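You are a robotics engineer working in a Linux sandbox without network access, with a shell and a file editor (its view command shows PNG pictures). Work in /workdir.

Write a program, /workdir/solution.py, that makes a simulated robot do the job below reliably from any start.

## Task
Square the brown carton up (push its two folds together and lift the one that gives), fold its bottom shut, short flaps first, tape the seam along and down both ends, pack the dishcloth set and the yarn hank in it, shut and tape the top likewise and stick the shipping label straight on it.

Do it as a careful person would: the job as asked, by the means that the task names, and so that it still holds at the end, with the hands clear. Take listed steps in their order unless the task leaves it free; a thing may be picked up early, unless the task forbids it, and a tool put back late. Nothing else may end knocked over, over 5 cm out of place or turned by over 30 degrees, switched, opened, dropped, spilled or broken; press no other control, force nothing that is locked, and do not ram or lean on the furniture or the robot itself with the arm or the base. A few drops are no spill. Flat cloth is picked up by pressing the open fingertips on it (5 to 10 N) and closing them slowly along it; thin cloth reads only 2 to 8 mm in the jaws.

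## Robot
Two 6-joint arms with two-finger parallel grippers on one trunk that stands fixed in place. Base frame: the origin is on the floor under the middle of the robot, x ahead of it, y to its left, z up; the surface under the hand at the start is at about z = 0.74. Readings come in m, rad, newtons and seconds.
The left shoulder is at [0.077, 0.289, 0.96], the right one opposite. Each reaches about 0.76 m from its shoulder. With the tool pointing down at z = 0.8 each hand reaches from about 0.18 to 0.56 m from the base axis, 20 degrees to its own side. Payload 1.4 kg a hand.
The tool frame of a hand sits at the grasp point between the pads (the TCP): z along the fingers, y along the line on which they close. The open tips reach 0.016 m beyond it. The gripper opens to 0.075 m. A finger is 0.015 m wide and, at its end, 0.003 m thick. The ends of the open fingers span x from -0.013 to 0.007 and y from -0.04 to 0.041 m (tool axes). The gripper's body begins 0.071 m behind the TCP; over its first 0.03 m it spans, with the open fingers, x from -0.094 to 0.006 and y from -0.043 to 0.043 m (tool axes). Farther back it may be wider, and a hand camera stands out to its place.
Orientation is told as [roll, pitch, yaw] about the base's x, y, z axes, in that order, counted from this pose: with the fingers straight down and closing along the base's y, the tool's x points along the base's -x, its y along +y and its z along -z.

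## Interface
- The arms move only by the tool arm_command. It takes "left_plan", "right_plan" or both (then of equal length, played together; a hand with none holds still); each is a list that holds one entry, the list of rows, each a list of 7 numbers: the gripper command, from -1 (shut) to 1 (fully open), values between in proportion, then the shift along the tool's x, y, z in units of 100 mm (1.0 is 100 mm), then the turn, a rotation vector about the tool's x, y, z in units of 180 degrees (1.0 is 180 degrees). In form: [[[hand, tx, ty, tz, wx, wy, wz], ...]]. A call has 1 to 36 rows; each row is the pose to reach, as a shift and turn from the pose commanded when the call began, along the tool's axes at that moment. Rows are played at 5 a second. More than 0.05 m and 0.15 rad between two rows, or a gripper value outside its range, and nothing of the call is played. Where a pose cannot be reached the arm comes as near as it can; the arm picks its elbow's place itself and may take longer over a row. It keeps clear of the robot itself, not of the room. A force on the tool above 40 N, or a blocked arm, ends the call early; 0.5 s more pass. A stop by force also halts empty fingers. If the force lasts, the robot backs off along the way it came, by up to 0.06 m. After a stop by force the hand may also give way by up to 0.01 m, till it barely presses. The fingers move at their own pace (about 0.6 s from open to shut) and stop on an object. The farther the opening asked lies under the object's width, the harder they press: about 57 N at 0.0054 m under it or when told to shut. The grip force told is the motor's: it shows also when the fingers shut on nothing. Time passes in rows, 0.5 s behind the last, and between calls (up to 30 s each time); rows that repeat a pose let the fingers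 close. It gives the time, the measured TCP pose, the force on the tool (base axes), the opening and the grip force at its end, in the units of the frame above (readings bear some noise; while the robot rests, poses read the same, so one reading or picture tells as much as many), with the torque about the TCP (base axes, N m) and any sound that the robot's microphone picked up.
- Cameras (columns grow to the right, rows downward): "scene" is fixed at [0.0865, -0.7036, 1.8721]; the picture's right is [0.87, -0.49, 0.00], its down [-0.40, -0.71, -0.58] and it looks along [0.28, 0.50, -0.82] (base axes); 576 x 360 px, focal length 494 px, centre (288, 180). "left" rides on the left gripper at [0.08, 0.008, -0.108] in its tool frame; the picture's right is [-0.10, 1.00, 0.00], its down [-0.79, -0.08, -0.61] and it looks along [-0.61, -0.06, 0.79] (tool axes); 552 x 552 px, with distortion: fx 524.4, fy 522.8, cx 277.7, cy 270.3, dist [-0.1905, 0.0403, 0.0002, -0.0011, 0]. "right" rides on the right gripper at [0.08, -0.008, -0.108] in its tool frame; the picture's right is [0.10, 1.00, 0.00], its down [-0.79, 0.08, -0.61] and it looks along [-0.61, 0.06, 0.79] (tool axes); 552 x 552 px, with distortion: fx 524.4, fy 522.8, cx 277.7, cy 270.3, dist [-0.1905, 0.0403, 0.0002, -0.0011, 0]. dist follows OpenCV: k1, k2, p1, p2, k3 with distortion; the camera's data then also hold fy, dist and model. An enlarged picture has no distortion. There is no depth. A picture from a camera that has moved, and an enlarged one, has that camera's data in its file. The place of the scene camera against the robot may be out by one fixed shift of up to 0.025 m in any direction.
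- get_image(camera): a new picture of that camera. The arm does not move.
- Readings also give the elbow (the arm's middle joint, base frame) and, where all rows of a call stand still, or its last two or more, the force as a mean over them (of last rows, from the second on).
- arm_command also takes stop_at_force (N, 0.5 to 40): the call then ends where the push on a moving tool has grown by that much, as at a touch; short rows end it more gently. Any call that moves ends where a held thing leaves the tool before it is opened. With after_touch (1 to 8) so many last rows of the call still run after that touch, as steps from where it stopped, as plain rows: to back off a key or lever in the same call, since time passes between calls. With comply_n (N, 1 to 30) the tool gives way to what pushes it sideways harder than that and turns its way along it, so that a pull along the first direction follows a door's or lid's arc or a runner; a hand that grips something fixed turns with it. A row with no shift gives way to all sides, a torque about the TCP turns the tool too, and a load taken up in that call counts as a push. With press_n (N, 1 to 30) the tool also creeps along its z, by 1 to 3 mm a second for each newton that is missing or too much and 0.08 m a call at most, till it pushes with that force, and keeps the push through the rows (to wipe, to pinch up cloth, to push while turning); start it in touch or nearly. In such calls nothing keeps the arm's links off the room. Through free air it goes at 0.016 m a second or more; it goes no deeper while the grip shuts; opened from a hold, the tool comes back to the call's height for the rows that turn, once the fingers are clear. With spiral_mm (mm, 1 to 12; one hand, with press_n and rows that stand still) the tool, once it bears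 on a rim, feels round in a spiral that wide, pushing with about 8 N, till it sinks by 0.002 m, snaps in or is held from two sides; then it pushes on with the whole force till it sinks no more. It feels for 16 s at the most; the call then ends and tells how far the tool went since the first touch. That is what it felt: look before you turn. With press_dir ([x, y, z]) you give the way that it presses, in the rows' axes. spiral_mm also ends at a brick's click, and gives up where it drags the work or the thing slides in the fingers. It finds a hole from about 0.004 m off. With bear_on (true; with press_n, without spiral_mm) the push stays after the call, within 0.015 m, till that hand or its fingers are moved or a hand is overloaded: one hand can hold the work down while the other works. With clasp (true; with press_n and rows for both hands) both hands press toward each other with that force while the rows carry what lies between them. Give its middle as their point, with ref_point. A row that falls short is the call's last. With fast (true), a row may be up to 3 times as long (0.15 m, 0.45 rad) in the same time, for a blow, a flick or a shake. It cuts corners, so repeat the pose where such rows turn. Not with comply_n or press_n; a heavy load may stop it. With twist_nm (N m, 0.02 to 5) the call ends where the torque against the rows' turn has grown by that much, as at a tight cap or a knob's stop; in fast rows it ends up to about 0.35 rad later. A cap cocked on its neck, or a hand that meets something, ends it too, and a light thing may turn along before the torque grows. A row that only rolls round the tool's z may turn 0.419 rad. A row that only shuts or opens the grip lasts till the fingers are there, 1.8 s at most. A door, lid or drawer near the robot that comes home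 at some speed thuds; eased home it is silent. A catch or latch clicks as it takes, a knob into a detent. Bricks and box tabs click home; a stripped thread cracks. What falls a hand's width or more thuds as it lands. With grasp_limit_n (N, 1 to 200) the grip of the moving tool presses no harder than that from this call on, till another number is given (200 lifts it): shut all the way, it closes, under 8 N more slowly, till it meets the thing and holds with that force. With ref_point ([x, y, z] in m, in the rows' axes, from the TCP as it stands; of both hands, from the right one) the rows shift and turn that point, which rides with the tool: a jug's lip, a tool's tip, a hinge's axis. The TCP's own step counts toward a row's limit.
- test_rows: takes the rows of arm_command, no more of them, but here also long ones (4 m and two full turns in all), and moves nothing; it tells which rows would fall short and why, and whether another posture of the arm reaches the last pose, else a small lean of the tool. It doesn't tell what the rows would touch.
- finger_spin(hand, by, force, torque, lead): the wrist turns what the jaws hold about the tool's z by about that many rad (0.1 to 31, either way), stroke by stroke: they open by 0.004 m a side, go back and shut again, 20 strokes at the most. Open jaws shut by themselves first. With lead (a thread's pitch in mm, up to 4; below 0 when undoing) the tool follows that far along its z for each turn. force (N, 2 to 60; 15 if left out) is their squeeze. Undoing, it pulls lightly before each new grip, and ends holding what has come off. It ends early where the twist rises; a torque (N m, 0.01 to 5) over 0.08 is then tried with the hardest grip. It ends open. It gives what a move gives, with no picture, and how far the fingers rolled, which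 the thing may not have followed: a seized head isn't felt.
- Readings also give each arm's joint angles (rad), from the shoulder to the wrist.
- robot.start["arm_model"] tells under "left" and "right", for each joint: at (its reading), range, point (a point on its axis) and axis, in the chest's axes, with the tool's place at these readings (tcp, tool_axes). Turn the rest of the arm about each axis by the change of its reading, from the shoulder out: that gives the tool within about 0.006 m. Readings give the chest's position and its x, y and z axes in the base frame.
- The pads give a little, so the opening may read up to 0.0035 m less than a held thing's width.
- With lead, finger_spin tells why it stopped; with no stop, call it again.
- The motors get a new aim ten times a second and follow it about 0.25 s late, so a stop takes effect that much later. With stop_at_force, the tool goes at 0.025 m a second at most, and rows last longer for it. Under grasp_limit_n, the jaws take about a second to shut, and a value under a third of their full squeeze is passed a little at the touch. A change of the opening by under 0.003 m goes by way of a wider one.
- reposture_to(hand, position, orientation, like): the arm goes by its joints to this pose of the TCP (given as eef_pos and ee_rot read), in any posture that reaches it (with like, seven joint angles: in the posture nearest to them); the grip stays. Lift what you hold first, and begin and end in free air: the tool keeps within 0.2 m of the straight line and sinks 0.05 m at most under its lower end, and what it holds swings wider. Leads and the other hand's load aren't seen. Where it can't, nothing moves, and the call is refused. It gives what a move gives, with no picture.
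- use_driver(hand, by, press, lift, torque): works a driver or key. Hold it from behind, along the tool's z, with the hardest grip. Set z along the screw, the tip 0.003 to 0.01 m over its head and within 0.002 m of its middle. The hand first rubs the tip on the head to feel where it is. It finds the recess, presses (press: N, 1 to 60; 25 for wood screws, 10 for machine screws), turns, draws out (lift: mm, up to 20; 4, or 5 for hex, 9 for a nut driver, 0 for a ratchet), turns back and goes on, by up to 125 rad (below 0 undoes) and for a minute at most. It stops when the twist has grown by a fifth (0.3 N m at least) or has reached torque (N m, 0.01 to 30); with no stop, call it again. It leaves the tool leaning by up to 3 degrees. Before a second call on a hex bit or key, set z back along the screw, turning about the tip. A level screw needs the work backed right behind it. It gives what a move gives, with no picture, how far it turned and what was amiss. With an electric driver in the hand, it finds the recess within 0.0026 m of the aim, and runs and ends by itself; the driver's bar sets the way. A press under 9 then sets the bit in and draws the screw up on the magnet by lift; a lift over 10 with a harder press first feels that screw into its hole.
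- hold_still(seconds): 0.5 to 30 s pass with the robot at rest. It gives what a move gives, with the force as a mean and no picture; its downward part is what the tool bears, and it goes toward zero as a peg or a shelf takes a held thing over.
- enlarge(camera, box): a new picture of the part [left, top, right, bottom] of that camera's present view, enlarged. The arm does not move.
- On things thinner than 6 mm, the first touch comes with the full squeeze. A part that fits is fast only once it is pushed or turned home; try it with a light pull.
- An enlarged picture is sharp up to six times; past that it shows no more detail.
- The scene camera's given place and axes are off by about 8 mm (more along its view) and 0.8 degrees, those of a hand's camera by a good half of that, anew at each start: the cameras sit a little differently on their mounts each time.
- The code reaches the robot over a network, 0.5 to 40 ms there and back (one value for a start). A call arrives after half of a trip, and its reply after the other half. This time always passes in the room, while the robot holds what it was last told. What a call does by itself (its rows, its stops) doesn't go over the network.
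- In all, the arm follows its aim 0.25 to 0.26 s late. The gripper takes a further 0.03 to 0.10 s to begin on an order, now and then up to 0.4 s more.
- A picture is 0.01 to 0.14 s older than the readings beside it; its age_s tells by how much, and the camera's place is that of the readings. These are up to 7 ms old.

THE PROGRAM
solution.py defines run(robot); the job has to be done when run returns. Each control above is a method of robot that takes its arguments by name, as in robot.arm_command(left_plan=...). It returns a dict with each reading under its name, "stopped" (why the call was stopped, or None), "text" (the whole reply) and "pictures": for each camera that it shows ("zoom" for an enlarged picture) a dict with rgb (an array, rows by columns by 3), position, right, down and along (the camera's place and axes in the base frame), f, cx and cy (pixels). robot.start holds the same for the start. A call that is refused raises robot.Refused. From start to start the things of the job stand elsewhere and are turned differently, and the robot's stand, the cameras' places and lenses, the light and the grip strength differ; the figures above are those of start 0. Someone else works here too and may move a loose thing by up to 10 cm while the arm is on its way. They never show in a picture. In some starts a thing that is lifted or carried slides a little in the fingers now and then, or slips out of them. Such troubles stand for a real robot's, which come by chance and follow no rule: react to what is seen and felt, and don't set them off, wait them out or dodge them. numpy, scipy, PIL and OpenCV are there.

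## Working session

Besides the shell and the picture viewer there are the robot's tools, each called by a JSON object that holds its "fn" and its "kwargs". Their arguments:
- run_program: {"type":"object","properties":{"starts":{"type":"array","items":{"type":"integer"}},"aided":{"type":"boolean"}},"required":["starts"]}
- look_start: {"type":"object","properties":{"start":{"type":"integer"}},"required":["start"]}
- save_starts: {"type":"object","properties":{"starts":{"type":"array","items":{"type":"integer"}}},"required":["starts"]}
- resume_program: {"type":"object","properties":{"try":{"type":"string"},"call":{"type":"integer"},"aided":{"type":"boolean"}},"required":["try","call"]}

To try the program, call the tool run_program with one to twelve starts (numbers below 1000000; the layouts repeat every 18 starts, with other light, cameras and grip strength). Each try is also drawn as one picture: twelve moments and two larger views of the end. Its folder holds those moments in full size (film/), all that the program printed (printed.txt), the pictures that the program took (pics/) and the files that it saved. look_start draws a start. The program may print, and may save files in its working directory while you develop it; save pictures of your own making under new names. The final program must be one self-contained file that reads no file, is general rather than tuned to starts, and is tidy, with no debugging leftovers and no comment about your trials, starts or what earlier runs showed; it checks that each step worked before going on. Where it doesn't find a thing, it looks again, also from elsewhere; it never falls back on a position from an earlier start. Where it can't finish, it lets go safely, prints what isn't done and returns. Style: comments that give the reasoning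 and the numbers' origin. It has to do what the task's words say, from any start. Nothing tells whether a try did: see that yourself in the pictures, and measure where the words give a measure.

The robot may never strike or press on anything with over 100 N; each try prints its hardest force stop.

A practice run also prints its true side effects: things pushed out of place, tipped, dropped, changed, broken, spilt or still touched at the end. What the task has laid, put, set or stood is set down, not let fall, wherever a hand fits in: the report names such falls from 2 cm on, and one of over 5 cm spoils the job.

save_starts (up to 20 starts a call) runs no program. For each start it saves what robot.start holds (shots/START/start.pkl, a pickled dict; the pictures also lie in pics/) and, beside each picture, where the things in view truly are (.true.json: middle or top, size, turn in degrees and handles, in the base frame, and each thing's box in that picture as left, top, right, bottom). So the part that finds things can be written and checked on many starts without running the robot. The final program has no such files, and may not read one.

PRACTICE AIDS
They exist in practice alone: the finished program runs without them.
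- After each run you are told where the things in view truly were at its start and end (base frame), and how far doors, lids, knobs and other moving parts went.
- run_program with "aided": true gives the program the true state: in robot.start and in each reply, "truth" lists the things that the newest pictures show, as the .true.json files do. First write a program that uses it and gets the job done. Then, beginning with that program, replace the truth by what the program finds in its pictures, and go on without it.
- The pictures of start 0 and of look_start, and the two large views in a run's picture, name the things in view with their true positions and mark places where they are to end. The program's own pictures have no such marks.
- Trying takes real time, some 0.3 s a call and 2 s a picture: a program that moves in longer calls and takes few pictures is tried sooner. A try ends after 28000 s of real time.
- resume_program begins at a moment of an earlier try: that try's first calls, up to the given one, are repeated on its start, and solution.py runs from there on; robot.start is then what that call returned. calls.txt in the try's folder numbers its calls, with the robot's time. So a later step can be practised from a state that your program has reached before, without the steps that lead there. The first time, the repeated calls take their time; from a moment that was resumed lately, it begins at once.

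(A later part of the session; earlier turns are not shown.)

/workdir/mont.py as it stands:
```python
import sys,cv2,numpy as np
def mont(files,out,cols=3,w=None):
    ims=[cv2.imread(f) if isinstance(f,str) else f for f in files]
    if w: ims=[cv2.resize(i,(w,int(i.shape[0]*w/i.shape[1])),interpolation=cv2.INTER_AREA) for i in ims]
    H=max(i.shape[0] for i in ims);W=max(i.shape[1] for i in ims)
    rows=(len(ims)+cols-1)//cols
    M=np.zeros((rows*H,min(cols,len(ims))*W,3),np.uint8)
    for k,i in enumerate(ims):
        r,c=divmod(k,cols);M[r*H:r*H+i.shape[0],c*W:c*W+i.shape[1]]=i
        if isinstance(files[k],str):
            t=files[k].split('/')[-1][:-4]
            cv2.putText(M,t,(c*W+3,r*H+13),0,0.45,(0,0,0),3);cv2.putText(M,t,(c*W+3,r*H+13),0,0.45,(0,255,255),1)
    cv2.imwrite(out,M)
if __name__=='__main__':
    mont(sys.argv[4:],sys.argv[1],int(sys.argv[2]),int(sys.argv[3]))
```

```bash
cd /workdir && cat src/5_bench.py src/3_things.py
```

```text
# ------------------------------------------------------ what is on the table

def same_marks(places, looks, other_places, other_looks):
    """Which marks of one picture show in another, and their places there."""
    if min(len(places), len(other_places)) > 20:
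        pairs = np.array([(best.queryIdx, best.trainIdx) for best, second
                          in cv2.BFMatcher().knnMatch(looks, other_looks, 2)
                          if best.distance < 0.75 * second.distance])
        if len(pairs) > 20:
            pairs = pairs[np.unique(pairs[:, 1], return_index=True)[1]]  # one to one
        if len(pairs) > 20:
            marks, found = pairs[:, 0], other_places[pairs[:, 1]]
            agree = cv2.findHomography(places[marks, 1:], found[:, 1:], cv2.RANSAC,
                                       0.0015)[1].ravel() > 0
            if agree.sum() > 20 and found[agree, 1:].std(0).min() > 0.015:
                return marks[agree], found[agree]
    return (), ()


def calibration(sights, touches, mounts, home):
    """The joints' zeros, the arms' shifts and the cameras' nudges with which
    the rays meet best and the fingertips touch the flat carton at its height.
    A sight is a camera, its pose as believed, the numbers of the marks seen,
    and the rays toward them in its axes; the first is the scene camera's.
    In their posture at the start (home), the hands are within 5 mm or so."""
    cameras, poses, marks, rays = zip(*sights)
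    shot = np.repeat(np.arange(len(sights)), list(map(len, marks)))
    cameras, poses = np.array(cameras), np.array(poses)
    marks, rays = np.concatenate(marks), np.vstack(rays)
    shared = np.bincount(marks)[marks] > 3
    shot, rays = shot[shared], (rays / length(rays)[:, None])[shared, :, None]
    marks = np.unique(marks[shared], return_inverse=True)[1]
    by_mark = np.eye(marks.max() + 1)[marks].T
    joints = {hand: joints_of(hand, poses[cameras == hand] @ inverse(mounts[hand]))[0]
              for hand in SIDE}

    touches = {hand: joints_of(hand, touches[hand])[0] for hand in SIDE}

    def unpack(x):
        """The unknowns count in their usual sizes (m and rad). The last ones
        are what is left unexplained in the joints at each picture."""
        x = x.reshape(-1, 6)
        zero = x[:2] * (0.015, 0.015, 0.015, 0.04, 0.04, 0.02)
        shift = [at(*0.02 * three) for three in x[2].reshape(2, 3)]
        askew = [nudged(*six.reshape(2, 3) * [[size], [0.012]])
                 for six, size in zip(x[3:6], (0.004, 0.004, 0.02))]
        return [dict(zip((*SIDE, "scene"), part)) for part in (zero, shift, askew)], 0.0015 * x[5:]

    def misses(x):
        (zero, shift, askew), jitter = unpack(x)
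        true, gaps = poses @ askew["scene"], []
        for hand in SIDE:
            tools = tool_of(hand, joints[hand] + zero[hand] + jitter[cameras == hand])
            true[cameras == hand] = shift[hand] @ tools @ mounts[hand] @ askew[hand]
            touch, start = shift[hand] @ tool_of(hand, [touches[hand], home[hand]] + zero[hand])
            gaps += [apply(touch, TIP)[2] - TABLE - FLAT_HIGH,
                     *(start - tool_of(hand, home[hand]))[:3, 3] / 5]
        ways, origins = true[shot, :3, :3] @ rays, true[shot, :3, 3:]
        across = np.eye(3) - ways * ways.transpose(0, 2, 1)
        meetings = np.linalg.solve(np.tensordot(by_mark, across, 1),
                                   np.tensordot(by_mark, across @ origins, 1))
        toward = meetings[marks] - origins
        angles = across @ toward / (ways * toward).sum(1, keepdims=True)
        return np.r_[1000 * angles.ravel(), 1000 * np.array(gaps), x]  # mrad and mm

    start = np.zeros(6 * (5 + len(sights)))
    best = least_squares(misses, start, max_nfev=5, x_scale=20)
    dbg('calcost', best.cost, abs(best.fun).max(), best.fun[-len(start) - 8:-len(start)])  # dev
    if abs(best.fun).max() > 8:
        raise Setback("the calibration did not add up")
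    return unpack(best.x)[0]


class Bench:
    """Finds the things, and keeps the arms' list of obstacles up to date."""

    def __init__(self, robot, arms):
        self.robot, self.arms = robot, arms
        given = {camera: given_pose(picture)
                 for camera, picture in robot.start["pictures"].items()}
        self.mounts = {hand: inverse(arms.reading(hand)) @ given[hand] for hand in SIDE}
        self.mounts["scene"] = given["scene"]
        self.askew = dict.fromkeys(self.mounts, at())  # cameras on their mounts
        self.scene = View(robot.start["pictures"]["scene"], given["scene"], None)
        self.tint = dict.fromkeys(self.mounts, self.scene.tint)
        self.place = {}
        self.shape = THINGS[FLAT].looks[0][1]  # the carton's, as it was last seen
        self.bare = self.near_edge = None
        self._wall_in(-0.6, 0.55)

    def _wall_in(self, right, left):
        """Beyond the table that has been seen there may be a wall."""
        self.arms.room["walls"] = [Block(at(), (-1, left, 0), (2, 2, 2)),
                                   Block(at(), (-1, -2, 0), (2, right, 2))]

    def note(self, name, frame):
        self.place[name] = frame
        self.arms.room[name] = [Block(frame, *box) for box in THINGS[name].blocks]

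    # ---- pictures

    def _view(self, camera, picture):
        carrier, mounted = given_pose(picture), self.mounts[camera]
        if camera in SIDE:
            tool = self.arms.corrected(camera, carrier @ inverse(mounted))
            pose = tool @ mounted @ self.askew[camera]
        else:
            pose = mounted @ self.askew[camera] @ inverse(mounted) @ carrier
        view = View(picture, pose, self.tint[camera])
        self.tint[camera] = view.tint
        return view

    def look(self, camera):
        picture = self.robot.get_image(camera=camera)["pictures"][camera]
        return self._view(camera, picture)

    def zoom(self, point, span):
        """The scene camera's picture of a span round a point, with the robot
        marked as hiding what is behind it."""
        rows, columns = self.scene.size
        full = np.array([columns, rows]) / 2
        half = full * min(span * self.scene.scale(point) / rows, 1)
        middle = np.clip(self.scene.pixels(point), half, 2 * full - half)
        box = np.r_[middle - half, middle + half].astype(int).tolist()
        picture = self.robot.enlarge(camera="scene", box=box)["pictures"]["zoom"]
        view = self._view("scene", picture)
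        view.open -= view.outline(at(-0.015), [BEAM.points(2)])
        for hand in SIDE:
            view.hide(self.arms.bulk(hand))
        return view

    def hidden(self, balls, points):
        """The share of some points that balls hide from the scene camera."""
        rays = points - self.scene.origin
        rays /= length(rays)[:, None]
        centres = balls[:, :3] - self.scene.origin
        beside = length(centres)[:, None] ** 2 - (centres @ rays.T) ** 2
        return (beside < (balls[:, 3:] + 0.015) ** 2).any(0).mean()

    def stand_back(self, points, hands=SIDE):
        """Draw in those arms that hide any of these points."""
        for hand in hands:
            self.arms.park(hand, partial(self.hidden, points=points))

    def peer(self, hand, point):
        """A hand's picture of a point, as nearly from above as it can get."""
        def pose(lean, spin, distance):
            tool = tool_at(*point, heading=bearing(hand, point), lean=lean,
                           spin=spin)
            # The camera is at (0.08, 0, -0.108) and looks along (-0.61, 0, 0.79).
            return tool @ at(0.61 * distance - 0.08, 0, 0.108 - 0.79 * distance)
        options = product((0, 15, 30, 45), (0, 45, -45), (0.3, 0.35, 0.4))
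        best = self.arms.choose(hand, options, pose, WIDE,
                                cost=lambda lean, spin, far: abs(spin) / 400 - far)
        self.arms.travel(hand, pose(*best), WIDE)
        return self.look(hand)

    # ---- finding

    def locate(self, name, hands=SIDE):
        """Find a thing anywhere on the table: with the scene camera if it
        shows there, else with the camera of the hand on its side."""
        side = SIDE[THINGS[name].hand]
        middle = np.array([0.45, 0.0 if name == FLAT else 0.3 * side, TABLE])
        self.stand_back(Block(at(*middle), (-0.3, -0.3, 0), (0.3, 0.3, 0.05)).points(7), hands)
        frame = self.zoom(middle, 0.8).find(name, middle, 0.4)
        if frame is not None and name != FLAT:
            self.stand_back(Block(frame, (-0.12, -0.12, 0), (0.12, 0.12, 0.05)).points(5), hands)
            frame = self.zoom(frame[:3, 3], 0.35).find(name, frame[:3, 3], 0.1)
        spots = list(middle + corners((-0.1, 0.1), side * np.r_[0, 0.15, -0.2], (0,)))
        while frame is None and spots:
            spot = spots.pop(0)
            frame = self.peer(THINGS[name].hand, spot).find(name, spot, 0.2)
        if frame is None:
            raise Setback(f"the {name} was not found")
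        self.note(name, frame)

    def find_again(self, name):
        """Look for a thing round its last place first, with one arm only."""
        hand, point = THINGS[name].hand, self.arms.room[name][-1].points(2).mean(0)
        frame = self.peer(hand, point).find(name, self.place[name][:3, 3], 0.14)
        if frame is None:
            self.locate(name, [hand])
        else:
            self.note(name, frame)

    @property
    def carton(self):
        return self.place[FLAT]

    def note_carton(self, frame, shape):
        points = np.vstack(shape)
        self.place[FLAT], self.shape = frame, shape
        self.arms.room[FLAT] = [Block(frame, points.min(0), points.max(0))]

    def carton_view(self, hands=SIDE):
        """The scene camera's picture of the carton, past arms drawn in."""
        points = self.arms.room[FLAT][0].points(4)
        self.stand_back(points, hands)
        view = self.zoom(points.mean(0), 0.5)
        # What shows inside of it may be table or packed things: that is left out.
        solid = cv2.morphologyEx(np.uint8(view.colour("board") > 0.5), cv2.MORPH_CLOSE, disc(3))
        view.open[binary_fill_holes(solid) > solid] = 0
        return view

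    def fit_carton(self, view, shape_of, angles=()):
        """How well a shape can be laid on the carton's picture, with the frame
        and the shape's angles that do it."""
        board, fits = view.colour("board"), []
        # The later guesses are for a carton that has been moved.
        for x, y in ((0, 0), (0.07, 0), (-0.07, 0), (0, 0.07), (0, -0.07)):
            frame, bent = view.fit(self.carton @ at(x, y), lambda *a: [shape_of(*a)], [board], angles)
            fits.append((view.overlap(frame, shape_of(*bent), board), frame, bent))
            if fits[-1][0] > 0.9:
                break
        best = max(fits, key=lambda fit: fit[0]); dbg('carton', xy(best[1]), best[2], 'iou %.3f' % best[0], true()); snap('carton', view, (best[1], shape_of(*best[2])))  # dev
        return max(fits, key=lambda fit: fit[0])

    def see_carton(self, shape_of=None, angles=()):
        """Measure where the carton is, in the shape that was last noted or in
        a new one; returns that shape's angles."""
        shape_of = shape_of or self.shape.copy
        overlap, frame, bent = self.fit_carton(self.carton_view(), shape_of, angles)
        if overlap < 0.85:
            raise Setback("the carton does not look as it should")
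        self.note_carton(frame, shape_of(*bent))
        return bent

    def confirm_carton(self):
        """Look past the hands, which are about to touch the carton, whether it
        has been moved while they were on their way."""
        view = self.carton_view(hands=())
        overlap = view.overlap(self.carton, self.shape, view.colour("board"))
        dbg('confirm %.2f' % overlap, 'seen %.2f' % view.judge(self.carton, self.shape, view.open)[0])  # dev
        if overlap < 0.88:
            better, frame, _ = self.fit_carton(view, self.shape.copy)
            if better > max(overlap + 0.06, 0.85) and apart(frame, self.carton) > 0.012:
                raise Setback("the carton has been moved")

    def survey(self):
        """Find everything roughly, calibrate, and find everything exactly."""
        self.arms.room["not yet seen"] = [Block(at(), (-1, -2, 0), (2, 2, TABLE + LABEL_HIGH))]
        self.locate(FLAT)
        self._map_table()
        self._calibrate()
        for name in THINGS:
            self.locate(name)
        # The scene camera may not see the left end, where the items are set aside.
        self._map_table(self.peer(LEFT, np.array([0.42, 0.45, TABLE])))
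        del self.arms.room["not yet seen"]

    # ---- calibration

    def _viewpoints(self, hand, point, count=10):
        """Postures, as unlike as can be, in which a hand's camera faces a point."""
        arms = self.arms
        joints = arms.chance.uniform(ROAM_LOW, ROAM_HIGH, (60000, 6))
        cameras = tool_of(hand, joints) @ self.mounts[hand]
        rays = point - cameras[:, :3, 3]
        far = length(rays)
        joints = joints[((rays * cameras[:, :3, 2]).sum(1) > 0.96 * far) & (far < 0.55)
                        & (rays[:, 0] > 0.7 * far) & (cameras[:, 2, 3] < TABLE + 0.35)]
        joints = joints[arms.gaps(hand, joints, WIDE).min(1) > 0.045]
        chosen = [arms.joints(hand)]
        for _ in range(count):
            unlike = length((joints[:, None] - chosen) / joints.std(0)).min(1)
            chosen.append(joints[unlike.argmax()])
        return tool_of(hand, np.array(sorted(chosen[1:], key=lambda q: q[5])))

    def _touch(self, hand):
        """A hand's pose with its fingertips on the flat carton's upper wall."""
        def poses(y, lean):
            point = apply(self.carton, (0, y, FLAT_HIGH))
            pose = tips_at(*point, heading=bearing(hand, point), lean=lean)
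            return [pose, at(z=0.1) @ pose, at(z=-0.04) @ pose]

        arms, options = self.arms, product((-0.08, -0.14, -0.2), range(5, 50, 5))
        pose = poses(*max(options, key=lambda option: min(
            arms.solve(hand, poses(*option))[1].min(), 0.3) - option[1] / 300))[0]
        arms.travel(hand, at(z=0.1) @ pose, 0)
        arms.move({hand: at(z=0.025) @ pose})
        if not arms.lower(hand, 0.07):
            raise Setback("the fingers did not meet the flat carton")
        touch = arms.pose(hand)
        arms.move({hand: at(z=0.1) @ pose})
        return touch

    def _calibrate(self):
        """Each joint reads up to 4 degrees wrong and each camera sits askew,
        which adds up to 0.03 m at the fingers. So all cameras look at the
        leaflet's print, and those errors are chosen so that the rays toward
        each printed mark meet."""
        arms, sheet = self.arms, self.arms.room["leaflet"][0].frame
        middle = apply(sheet, (0, 0, 0.14))
        self.stand_back(apply(sheet, corners((0,), np.r_[-0.2:0.2:5j], np.r_[0:0.3:4j])))
        quarters = apply(sheet, corners((0,), (-0.1, 0.1), (0.07, 0.21)))
        places, looks = map(np.vstack, zip(*[self.zoom(quarter, 0.22).marks(sheet)
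                                             for quarter in quarters]))
        sights = [("scene", self.scene.pose, np.arange(len(places)), places)]
        touches = {}
        for hand in SIDE:
            parked = arms.aim[hand]
            for pose in self._viewpoints(hand, middle):
                arms.travel(hand, pose, WIDE)
                arms.move({hand: pose})  # lets the arm come to rest
                view = self.look(hand)
                sights.append((hand, view.pose, *same_marks(places, looks, *view.marks(sheet))))
            touches[hand] = self._touch(hand)
            arms.travel(hand, parked, WIDE)
        pickle.dump((sights, sheet, self.mounts, touches, arms.home), open('cal.pkl', 'wb')); dbg('marks', [len(s[2]) for s in sights])  # dev
        sights = [(camera, pose, marks, apply(inverse(pose) @ sheet, places))
                  for camera, pose, marks, places in sights if len(marks)]
        if any(sum(sight[0] == hand for sight in sights) < 6 for hand in SIDE):
            raise Setback("the hands' cameras did not see the leaflet")
        zero, shift, askew = calibration(
            sights, touches, {hand: self.mounts[hand] @ self.askew[hand] for hand in SIDE},
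            arms.home)
        for hand in SIDE:
            arms.adjust(hand, zero[hand], shift[hand])
        self.askew = {camera: self.askew[camera] @ askew[camera] for camera in askew}
        dbg('cal', *[(1000 * z).round() for z in zero.values()], *[(1000 * a[:3, 3]).round() for a in (*shift.values(), *askew.values())])  # dev

    # ---- the table

    def _map_table(self, *views):
        """Find the bare table, its edges, and the leaflet that leans back
        from behind the carton, with a pattern card to its left."""
        self.stand_back(corners(np.r_[0.15:0.75:7j], np.r_[-0.5:0.6:12j], (TABLE,)))
        self.scene = self.look("scene")
        xs, ys = np.arange(0.1, 1.0, 0.01), np.arange(-0.9, 0.9, 0.01)
        grid = corners(xs, ys, (TABLE,)).reshape(len(xs), len(ys), 3)
        bare = np.zeros(grid.shape[:2], np.uint8)
        for view in (self.scene, *views):
            table = view.colour("table") + view.colour("purple")  # the yarn may hide its foot
            for name, frame in self.place.items():
                boxes = [corners(*zip(np.subtract(low, 0.012), np.add(high, 0.012)))
                         for low, high in THINGS[name].blocks]
                table = np.maximum(table, view.outline(frame, boxes))
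            bare |= view.sample(table, grid) > 0.5
            snap('table', view)  # dev
        for way in (cv2.MORPH_CLOSE, cv2.MORPH_OPEN):
            bare = cv2.morphologyEx(bare, way, disc(2))
        self.bare = grid[bare > 0]
        self.near_edge = np.percentile(xs[bare.argmax(0)][bare.any(0)], 30)
        spanned = ys[bare.sum(0) > 8]
        self._wall_in(spanned.min(initial=-0.72), spanned.max(initial=0.55))
        x, y, _ = apply(self.place[FLAT], (0, -BROAD / 2, 0))
        behind = abs(ys - y) < 0.13
        foot = xs[((bare == 0) & (xs > x)[:, None]).argmax(0)][behind]
        slope = np.clip(np.median(foot[10:] - foot[:-10]) / 0.1, -0.4, 0.4)
        x = np.median(foot - slope * (ys[behind] - y))
        leaflet = on_table(x, y, -np.degrees(np.arctan(slope))) @ ry(29)
        self.arms.room["leaflet"] = [
            Block(leaflet, (0, -0.26, 0), (0.2, 0.26, 0.31)),
            Block(on_table(x + 0.02, y) @ ry(15), (0, 0.26, 0), (0.2, 0.62, 0.3))]
        dbg('edge', self.near_edge, 'leaflet', xy(leaflet), 'walls', spanned.min(), spanned.max())  # dev


# ---------------------------------------------------------------- the things

# The carton, as measured. Its frame lies on the table under the middle of its
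# walls, with y along its length and pointing to the left.
LONG, BROAD, FLAP, BOARD = 0.22, 0.15, 0.075, 0.0035
END = LONG / 2 + BOARD  # from the middle to an end wall's outer face
SLOT = 0.109  # from the middle to a long flap's end
HINGE = 0.0765  # from the middle to a long flap's hinge
DEEP = 0.101  # a long wall, from hinge to hinge
TUBE = DEEP / 2 + FLAP  # half of the carton with all of its flaps straight
TOP_UP, BOTTOM_UP = 0.103, 0.178  # the height of the face that is being shut
TAPE = 0.024  # half of the tape's width


def tube(angle):
    """The carton on its side, its end walls at an angle to the table: 0 is
    flat, 90 square. Like every shape here, a list of convex parts."""
    lower = corners((-TUBE, TUBE), (-LONG / 2, LONG / 2), (0, BOARD))
    upper = lower + apply(rx(-angle), (0, -BROAD, 0)) + (0, 0, BOARD)
    return [lower, upper] + [
        apply(at(0, way * LONG / 2, BOARD) @ rx(-angle),
              corners((BOARD - TUBE, TUBE - BOARD), (-BROAD, 0), (0, way * BOARD)))
        for way in (-1, 1)]


def lying_shut():
    """The square carton on its side, with its far flaps shut."""
    parts = [np.minimum(wall, (DEEP / 2, 1, 1)) for wall in tube(90)]
    return parts + [corners((DEEP / 2 + BOARD,), (-SLOT, SLOT), (BOARD, BROAD + BOARD))]


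def standing(height, short=0.0, near=0.0, far=0.0):
    """The standing carton with its upper flaps folded in by these angles."""
    floor = corners((-HINGE, HINGE), (-SLOT, SLOT), (0,))
    parts = [floor] if height == TOP_UP else []
    for way, angle in ((-1, near), (1, far)):
        parts += [
            corners((way * (HINGE + 0.002),), (-SLOT, SLOT), (0, height - 0.002)),
            corners((-BROAD / 2, BROAD / 2), (way * END,), (BOARD, height - 0.006)),
            apply(at(way * HINGE, 0, height - 0.001) @ ry(-way * angle),
                  corners((-0.002, 0.002), (-SLOT, SLOT), (0, FLAP))),
            apply(at(0, way * (END - 0.002), height - 0.005) @ rx(way * short),
                  corners((-BROAD / 2, BROAD / 2), (-0.002, 0.002), (0, FLAP)))]
    return parts


def drum(x, y, radius, heights):
    angles = np.linspace(0, 2 * np.pi, 20, endpoint=False)
    return np.array([(x + radius * np.cos(a), y + radius * np.sin(a), z)
                     for a in angles for z in heights])


@dataclass
class Thing:
    """Something that lies on the table, in a frame on the table."""
    hand: str  # the hand on whose side it is kept
    blocks: tuple  # boxes round it, each as two corners
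    looks: tuple  # (colour, shape) pairs
    symmetry: int = 360  # the turn after which it looks the same
    sharp: int = 1  # so many of the looks, the first ones, place it exactly


FLAT, CLOTHS, YARN = "carton", "dishcloth set", "yarn hank"
GUN, LABEL = "tape gun", "label"
# The gun lies on its side plate; its x runs from the handle's middle to the nose.
ROLLER, ROLLER_RADIUS = (0.235, -0.0335, 0.029), 0.012
ROLL, ROLL_RADIUS = (0.13, 0.0255, 0.029), 0.054
# The label's half sizes and height. Its x runs from its free edge into the
# feeder, whose dark top shows on its other three sides.
LABEL_LONG, LABEL_BROAD, LABEL_HIGH = 0.057, 0.038, 0.075
FLAT_HIGH = 0.0125  # the flat carton's upper face
FOLD = -LONG / 2 - BROAD - 0.004  # the flat carton's right fold

THINGS = {
    FLAT: Thing(
        LEFT, [((-TUBE, FOLD, 0), (TUBE, END, FLAT_HIGH))],
        [("board", [np.vstack(tube(2))])]),
    CLOTHS: Thing(
        LEFT, [((-0.095, -0.0275, 0), (0.095, 0.0275, 0.05))],
        [("lime", [drum(0.03, 0, 0.018, (0.05,))]),
         ("blue", [corners((0.052, 0.066), (-0.016, 0.016), (0.05,))]),
         ("ink", [corners((-0.088, -0.004), (-0.014, 0.014), (0.05,))]),
         ("mint", [corners((-0.095, 0.095), (-0.0275, 0.0275), (0.05,))])], sharp=3),
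    YARN: Thing(
        LEFT, [((-0.094, -0.026, 0), (0.094, 0.026, 0.052))],
        [("purple", [apply(at(z=0.026) @ ry(90), drum(0, 0, 0.022, ends))
                     for ends in ((-0.085, -0.022), (0.022, 0.085))])], 180),
    GUN: Thing(
        RIGHT, [((-0.06, -0.012, 0), (0.06, 0.012, 0.045)),
                ((0.06, -0.046, 0), (0.247, 0.08, 0.058))],
        [("red", [corners((-0.06, 0.06), (-0.011, 0.011), (0.015, 0.043))]),
         ("red", [drum(*ROLL[:2], 0.036, (0.055,))])]),
    LABEL: Thing(
        RIGHT, [((-0.036, -0.061, 0), (0.086, 0.061, LABEL_HIGH)),
                ((-LABEL_LONG, -LABEL_BROAD, 0.07), (0, LABEL_BROAD, LABEL_HIGH))],
        [("white", [corners((-LABEL_LONG, LABEL_LONG),
                            (-LABEL_BROAD, LABEL_BROAD), (LABEL_HIGH,))]),
         ("black", [corners(xs, ys, (LABEL_HIGH,)) for xs, ys in (
             ((-0.025, 0.08), (0.043, 0.056)), ((-0.025, 0.08), (-0.056, -0.043)),
             ((0.062, 0.08), (-0.05, 0.05)))])]),
}
```

```bash
cd /workdir && cat src/4_sight.py && sed -n 1,270p src/1_geometry.py | grep -n -A7 -E "^def (tool_at|tips_at|from_end|bearing)|^[A-Z_, ]+ = " | cut -d- -f2- | head -120
```

```text
# --------------------------------------------------------------------- sight

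def above(values, level, blur=0.03):
    """0 well below a level, 1 well above it."""
    return np.clip(0.5 + (values - level) / (2 * blur), 0, 1)


def disc(radius):
    size = 2 * max(int(round(radius)), 1) + 1
    return cv2.getStructuringElement(cv2.MORPH_ELLIPSE, (size, size))


def paint(size, outlines):
    """A mask of the convex hulls of these sets of pixel positions."""
    mask = np.zeros(size, np.uint8)
    for pixels in outlines:
        hull = cv2.convexHull(np.int32(16 * np.clip(pixels, -9999, 9999)))
        cv2.fillConvexPoly(mask, hull, 1, shift=4)
    return mask


def given_pose(picture):
    """The camera's frame (right, down, along) as the picture's data tell it."""
    axes = np.transpose([picture[key] for key in ("right", "down", "along")])
    return nudged(picture["position"], Rotation.from_matrix(axes).as_rotvec())


class View:
    """One picture. Colours are logarithms of channel ratios, counted from
    the green table's: that takes out the exposure and the colour cast."""

    def __init__(self, picture, pose, tint):
        rgb = picture["rgb"]
        self.size = rgb.shape[:2]
        self.pose, self.origin, self.axes = pose, pose[:3, 3], pose[:3, :3].T
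        self.focal = picture["f"]
        self.centre = np.array([picture["cx"], picture["cy"]])
        if "dist" in picture:
            lens = np.diag([self.focal, picture["fy"], 1.0])
            lens[:2, 2] = self.centre
            rgb = cv2.undistort(rgb, lens, np.array(picture["dist"], float))
        rgb = cv2.GaussianBlur(rgb.astype(np.float32), (0, 0), 1)
        r, g, b = np.moveaxis(np.log(rgb + 4), -1, 0)
        tones = np.stack([r - g, g - b, g], -1)
        green = (r - g < 0.05) & (abs(2 * g - r - b - 0.25) < 0.11) & (g > 4.2)
        enough = tint is None or green.mean() > 0.08
        self.tint = np.median(tones[green], 0) if enough else tint
        self.red, self.yellow, self.light = np.moveaxis(tones - self.tint, -1, 0)
        self.open = np.ones(self.size, np.float32)  # 0 where something hides it

    def pixels(self, points):
        local = (points - self.origin) @ self.axes.T
        depth = np.maximum(local[..., 2:], 0.02)
        return self.centre + self.focal * local[..., :2] / depth

    def scale(self, point):
        """Pixels to the metre at a point."""
        return self.focal / max((point - self.origin) @ self.axes[2], 0.02)

    def hide(self, balls):
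        for ball in balls:
            place = np.clip(self.pixels(ball[:3]), -9999, 9999)
            radius = (ball[3] + 0.012) * self.scale(ball[:3])
            cv2.circle(self.open, tuple(map(int, place)), int(radius), 0, -1)

    def colour(self, name):
        """How much each pixel has of a colour. Each level lies half way
        between that colour and its nearest neighbour in the scene."""
        red, yellow, light = self.red, self.yellow, self.light
        green = yellow - red  # shade and the light's warmth leave this alone
        grey = above(-green, 0.08) * above(-red, -0.24) * above(yellow, -0.42)
        if name == "table":
            return above(-abs(green), -0.1) * above(-red, -0.15) * above(light, -0.85)
        if name == "board":
            return above(red + yellow, 0.22) * above(red, 0.13) * above(green, -0.3)
        if name == "ink":  # darker than all round it, in strokes under 4 mm wide
            found = above(self.closed(light, 0.004) - light, 0.16, 0.05)
            return self.closed(found, 0.012)
        if name == "tape":
            return above(red, 0.25) * above(yellow - 0.6 * red, 0.27)
        if name == "red":
            return above(-green, 0.5, 0.1) * above(red + yellow, 0.25)
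        if name == "purple":
            return above(-yellow, 0.36, 0.06) * above(red, 0.16)
        if name == "black":
            return grey * above(-light, 0.05, 0.1)
        # The dishcloth box is a bluer green than the table, or glaring, and
        # has a lime and a blue wheel printed on it.
        lime = above(green, 0.22) * above(-red, -0.05) * above(yellow, 0.1) * above(light, -1.3, 0.1)
        blue = above(-red, 0.12) * above(-yellow, 0.2) * above(light, -1.3, 0.1)
        mint = (above(-yellow, 0.04, 0.02) * above(-red, -0.04, 0.02)
                * above(green, -0.2) * above(light, -0.5, 0.1))
        glare = above(light + self.tint[2], 5.52, 0.01)
        printed = {"white": grey * above(light, 0.0, 0.1), "lime": lime, "blue": blue,
                   "mint": np.max([lime, blue, mint, glare], 0)}
        # Print is closed over: its strokes and gaps are under 12 mm wide.
        return self.closed(printed[name], 0.012)

    def closed(self, image, width):
        """An image with its dips filled that are under a width, on the table."""
        depth = (TABLE - self.origin[2]) / min(self.axes[2, 2], -0.5)
        radius = np.clip(width / 2 * self.focal / depth, 3, 14)
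        return cv2.morphologyEx(np.float32(image), cv2.MORPH_CLOSE, disc(radius))

    def sample(self, image, points, unseen=0.0):
        """An image's values where a grid of points is seen."""
        pixels = np.float32(self.pixels(points))
        values, seen = (cv2.remap(np.asarray(layer, np.float32), pixels, None,
                                  cv2.INTER_LINEAR) for layer in (image, self.open))
        return values * seen + unseen * (1 - seen)

    def marks(self, sheet):
        """The printed marks on a sheet (a frame's y-z plane): where their rays
        meet it, and what they look like. The sheet is first mapped flat at
        1 mm a pixel, so that they look alike from everywhere."""
        ys, zs = np.arange(-0.28, 0.28, 0.001), np.arange(-0.03, 0.35, 0.001)
        grid = apply(sheet, corners((0,), ys, zs)).reshape(len(ys), len(zs), 3)
        flat = np.uint8(np.clip(160 + 110 * self.sample(self.light, grid), 0, 255))
        found, looks = cv2.SIFT_create(1500).detectAndCompute(flat, None)
        places = [(0, ys[0] + mark.pt[1] / 1000, zs[0] + mark.pt[0] / 1000)
                  for mark in found]
        return np.reshape(places, (-1, 3)), looks if found else np.zeros((0, 128), np.float32)

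    def outline(self, frame, shape):
        return paint(self.size, [self.pixels(apply(frame, p)) for p in shape])

    def judge(self, frame, shape, image):
        """The share of a shape that can be seen, and the share of that which
        has the colour."""
        points = np.vstack([(2 * a + b) / 3 for part in shape for a in part for b in part])
        seen = self.outline(frame, shape) * self.open
        return (self.sample(self.open, apply(frame, [points])).mean(),
                (seen * image).sum() / max(seen.sum(), 1))

    def overlap(self, frame, shape, image):
        """Intersection over union of a shape and the patches of a colour that
        it touches, as far as 0.03 m round it."""
        inside = self.outline(frame, shape) > 0
        _, labels = cv2.connectedComponents(np.uint8(image > 0.5))
        patches = np.isin(labels, labels[inside]) & (labels > 0)
        near = cv2.distanceTransform(np.uint8(~inside), cv2.DIST_L2, 3) < 0.03 * self.scale(frame[:3, 3])
        counted = near & (self.open > 0) & (patches | (self.light > -0.9))
        both, either = inside & patches & counted, (inside | patches) & counted
        return both.sum() / max(either.sum(), 1)

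    def fit(self, frame, shapes_of, images, angles=(), stride=0.01):
        """Shift and turn a frame on the table, and change the shapes' angles,
        till each shape covers the most of its colour and the least else. Nearly
        black pixels (fingers, deep shade) count neither way."""
        lit = above(self.light, -0.9, 0.2)
        worths = [np.float32((image - (1 - image) * lit) * self.open).ravel() for image in images]

        def unpack(x):
            moved = frame @ at(*x[:2] * stride) @ rz(400 * stride * x[2])
            return moved, np.add(angles, 10 * x[3:])

        def cost(x):
            moved, bent = unpack(x)
            return -sum(worth @ self.outline(moved, shape).ravel()
                        for worth, shape in zip(worths, shapes_of(*bent)))

        x = np.zeros(3 + len(angles))
        for size in (1.5, -1.0, 0.4):
            simplex = x + size * np.eye(len(x) + 1, len(x))
            x = minimize(cost, x, method="Nelder-Mead", options={
                "initial_simplex": simplex, "xatol": 0.03, "fatol": 1e9}).x
        return unpack(x)

    def search(self, thing, middle, reach):
        """The best place for a thing within a reach of a point: its colours
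        are mapped as from above, and its plan is tried at every turn."""
        cell = 0.004
        half = int(length(np.array(thing.blocks)[..., :2]).max() / cell) + 5
        steps = cell * np.arange(-half - int(reach / cell), half + int(reach / cell) + 1)
        maps = []
        for name, shape in thing.looks:
            height = TABLE + np.vstack(shape)[:, 2].mean()
            grid = np.stack(np.broadcast_arrays(
                middle[0] + steps, middle[1] + steps[:, None], height), -1)
            maps.append(self.sample(self.colour(name), grid, unseen=0.2))
        best = -np.inf, None
        for yaw in range(0, thing.symmetry, 8):
            score = 0
            for plan, (_, shape) in zip(maps, thing.looks):
                inner = paint((2 * half + 1,) * 2, [
                    half + apply(rz(yaw), part)[:, :2] / cell for part in shape])
                rim = cv2.dilate(inner, disc(5)) - cv2.dilate(inner, disc(1))
                stencil = np.float32(inner / inner.sum() - 0.6 * rim / rim.sum())
                score = score + cv2.matchTemplate(plan, stencil, cv2.TM_CCORR)
            _, top, _, (i, j) = cv2.minMaxLoc(score)
            if top > best[0]:
                best = top, on_table(middle[0] + steps[i + half],
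                                     middle[1] + steps[j + half], yaw)
        return best[1]

    def find(self, name, middle, reach):
        """A thing's frame, or None if it does not show near a point."""
        return self.settle(name, self.search(THINGS[name], middle, reach))

    def settle(self, name, frame):
        """A thing's exact frame from a rough one, or None if it is not there."""
        looks = [(shape, self.colour(colour)) for colour, shape in THINGS[name].looks]
        shapes, images = zip(*looks[:THINGS[name].sharp])
        frame, _ = self.fit(frame, lambda: shapes, images, stride=0.005)
        if name == FLAT:
            frame = self._by_slots(frame)
        seen, match = np.transpose([self.judge(frame, *look) for look in looks])
        match = match[seen > 0.3]
        # One look has to be plain, and together they must not be poor.
        there = match.max(initial=0) > 0.5 and np.prod((match + 0.1) / 0.4) > 1
        return frame if there else None

    def centre_on(self, frame, name):
        """Shift an item along its length till its first look fits best."""
        colour, shape = THINGS[name].looks[0]
        worth = (self.colour(colour) - 0.3) * self.open
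        return max((frame @ at(x) for x in sorted(np.arange(-0.04, 0.041, 0.002), key=abs)),
                   key=lambda shifted: (worth * self.outline(shifted, shape)).sum())

    def _by_slots(self, frame):
        """The flat carton's outline fits both ways round. The dark slots
        between its flaps tell which: they are nearer to the left fold."""
        def darkest(frame):
            xs = np.r_[-0.115:-0.06:12j, 0.06:0.115:12j]
            ys = LONG / 2 - BROAD + np.linspace(-0.015, 0.015, 21)
            points = apply(frame, corners(xs, ys, (0.012,))).reshape(24, 21, 3)
            light = self.sample(self.light, points)
            return np.mean(light.min(1) - np.median(light, 1))
        return min(frame, frame @ at(y=-BROAD) @ rz(180), key=darkest)


19:LEFT, RIGHT = "left", "right"
1}, {LEFT: RIGHT, RIGHT: LEFT}
21:TABLE = 0.74
22:WIDE = 0.075  # the jaws' full opening


class Setback(Exception):
    """A step did not have the effect that it should have had."""


# ------------------------------------------------------------------ geometry
-
1.0, 1.0, -1.0, 1.0])  # the tool at roll = pitch = yaw = 0
0.003, 0.0, 0.016])  # the middle of the fingers' ends


114:def tool_at(x, y, z, heading=0.0, lean=0.0, roll=0.0, spin=0.0):
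    """The TCP's pose. From straight down, the fingers lean to point toward
    the heading, roll to point to its left, and spin about their own axis."""
    return at(x, y, z) @ rz(heading) @ ry(-lean) @ rx(roll) @ rz(spin) @ DOWN


120:def tips_at(*place, **angles):
    """As tool_at, but it is the fingers' ends that come to the place."""
    return tool_at(*place, **angles) @ at(*-TIP)


125:def from_end(hand, x, out, z, slant, lean=0.0, camera=1):
    """Fingers that come in from the hand's own end of the carton, slanted
    inward and closing across it, with their ends `out` from its middle. The
    hand's camera is on the inner side (1) or the outer one (-1)."""
    side = SIDE[hand]
    return tips_at(x, side * out, z, lean=lean, roll=-side * slant,
                   spin=90 * side * camera)

-
2.583, -1.536, 0.035, -1.536, 0.035, -2.059])
138:HIGHEST = np.array([3.019, 2.059, 3.054, 1.536, 3.107, 2.059])
139:UPPER_ARM, FOREARM, FOREARM_RISE, WRIST = 0.264, 0.245, 0.06, 0.074
140:SHOULDER_OUT = 0.02
141:WRIST_TO_TCP = np.array([0.044, 0.0, 0.1663])
# Measured: a motor's torque over its deflection (N m / rad), and how far
# friction makes it trail its aim while it moves (rad).
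144:STIFFNESS = np.array([80.0, 80.0, 80.0, 14.0, 12.0, 10.0])
145:TRAIL = np.array([0.006, 0.011, 0.010, 0.007, 0.009, 0.009])
# Measured with the cameras: what the readings miss. Behind the motors, the
# joints flex (rad / N m), have play (rad), and sag under a level link (rad).
148:FLEX = np.array([0.001, 0.001, 0.001, 0.008, 0.008, 0.008])
149:PLAY = np.array([0.0027, 0.0007, 0.0005, 0.0003, 0.0009, 0.0007])
150:SAG = np.array([0.008, 0.005, 0.009])


def mount(hand):
    return np.array([0.06, 0.3 * SIDE[hand], 0.96])


157:def bearing(hand, point):
    """The direction from an arm's mount to a point."""
    x, y = point[:2] - mount(hand)[:2]
    return np.degrees(np.arctan2(y, x))


def links(hand, joints):
    """The poses of upper arm, forearm, wrist and tool."""
-
215:UPPER_ARM_BALLS = [(0, 0, z, 0.045) for z in (0.1, 0.155, 0.21, 0.264)]
216:FOREARM_BALLS = [(x, 0, 0.06, 0.04) for x in (0.03, 0.085, 0.14, 0.195, 0.245)]
217:WRIST_BALLS = [(0.03, 0, 0.04, 0.035), (0.074, 0, 0.06, 0.04)]
218:PALM_BALLS = (
    [(x, y, -0.088, 0.017) for x in (-0.012, -0.076) for y in (-0.03, 0, 0.03)]
    + [(-0.044, 0, z, 0.033) for z in (-0.115, -0.145, -0.175)]
    + [(0.015, 0, -0.11, 0.008), (0.045, 0, -0.11, 0.008),
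       (0.08, 0, -0.11, 0.02)])
223:ARM_BALLS = len(UPPER_ARM_BALLS + FOREARM_BALLS + WRIST_BALLS + PALM_BALLS)
224:FINGER_BALLS = np.array(
    [(-0.003, 0.002, 0.012, 0.004), (-0.006, 0.002, -0.005, 0.006)]
    + [(x, 0.005, -0.028, 0.008) for x in (-0.003, -0.022)]
    + [(x, 0.01, -0.05, 0.011) for x in (-0.005, -0.028, -0.05)]
    + [(x, 0.016, -0.07, 0.014) for x in (-0.008, -0.033, -0.058, -0.082)])


def finger_balls(opening):
```

```bash
cd /workdir && ls runs/064_start23/*tape*.jpg runs/064_start23/*held*.jpg runs/064_start23/*label*.jpg; rm -f v/a.png; python3 mont.py v/a.png 3 480 runs/064_start23/dbg_*_tape.jpg runs/064_start23/*held*.jpg runs/064_start23/dbg_*_label.jpg 2>&1 | tail -1
```

```text
runs/064_start23/dbg_100_find_tape.jpg
runs/064_start23/dbg_101_find_tape.jpg
runs/064_start23/dbg_226_find_tape.jpg
runs/064_start23/dbg_276_tape.jpg
runs/064_start23/dbg_278_tape.jpg
runs/064_start23/dbg_401_find_tape.jpg
runs/064_start23/dbg_452_tape.jpg
runs/064_start23/dbg_454_tape.jpg
runs/064_start23/dbg_464_held.jpg
runs/064_start23/dbg_478_label.jpg
```

```bash
cd /workdir && D=runs/064_start23; rm -f v/a.png; python3 mont.py v/a.png 3 480 $D/dbg_276_tape.jpg $D/dbg_278_tape.jpg $D/dbg_452_tape.jpg $D/dbg_454_tape.jpg $D/dbg_464_held.jpg $D/dbg_478_label.jpg
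```

```text
(no output)
```

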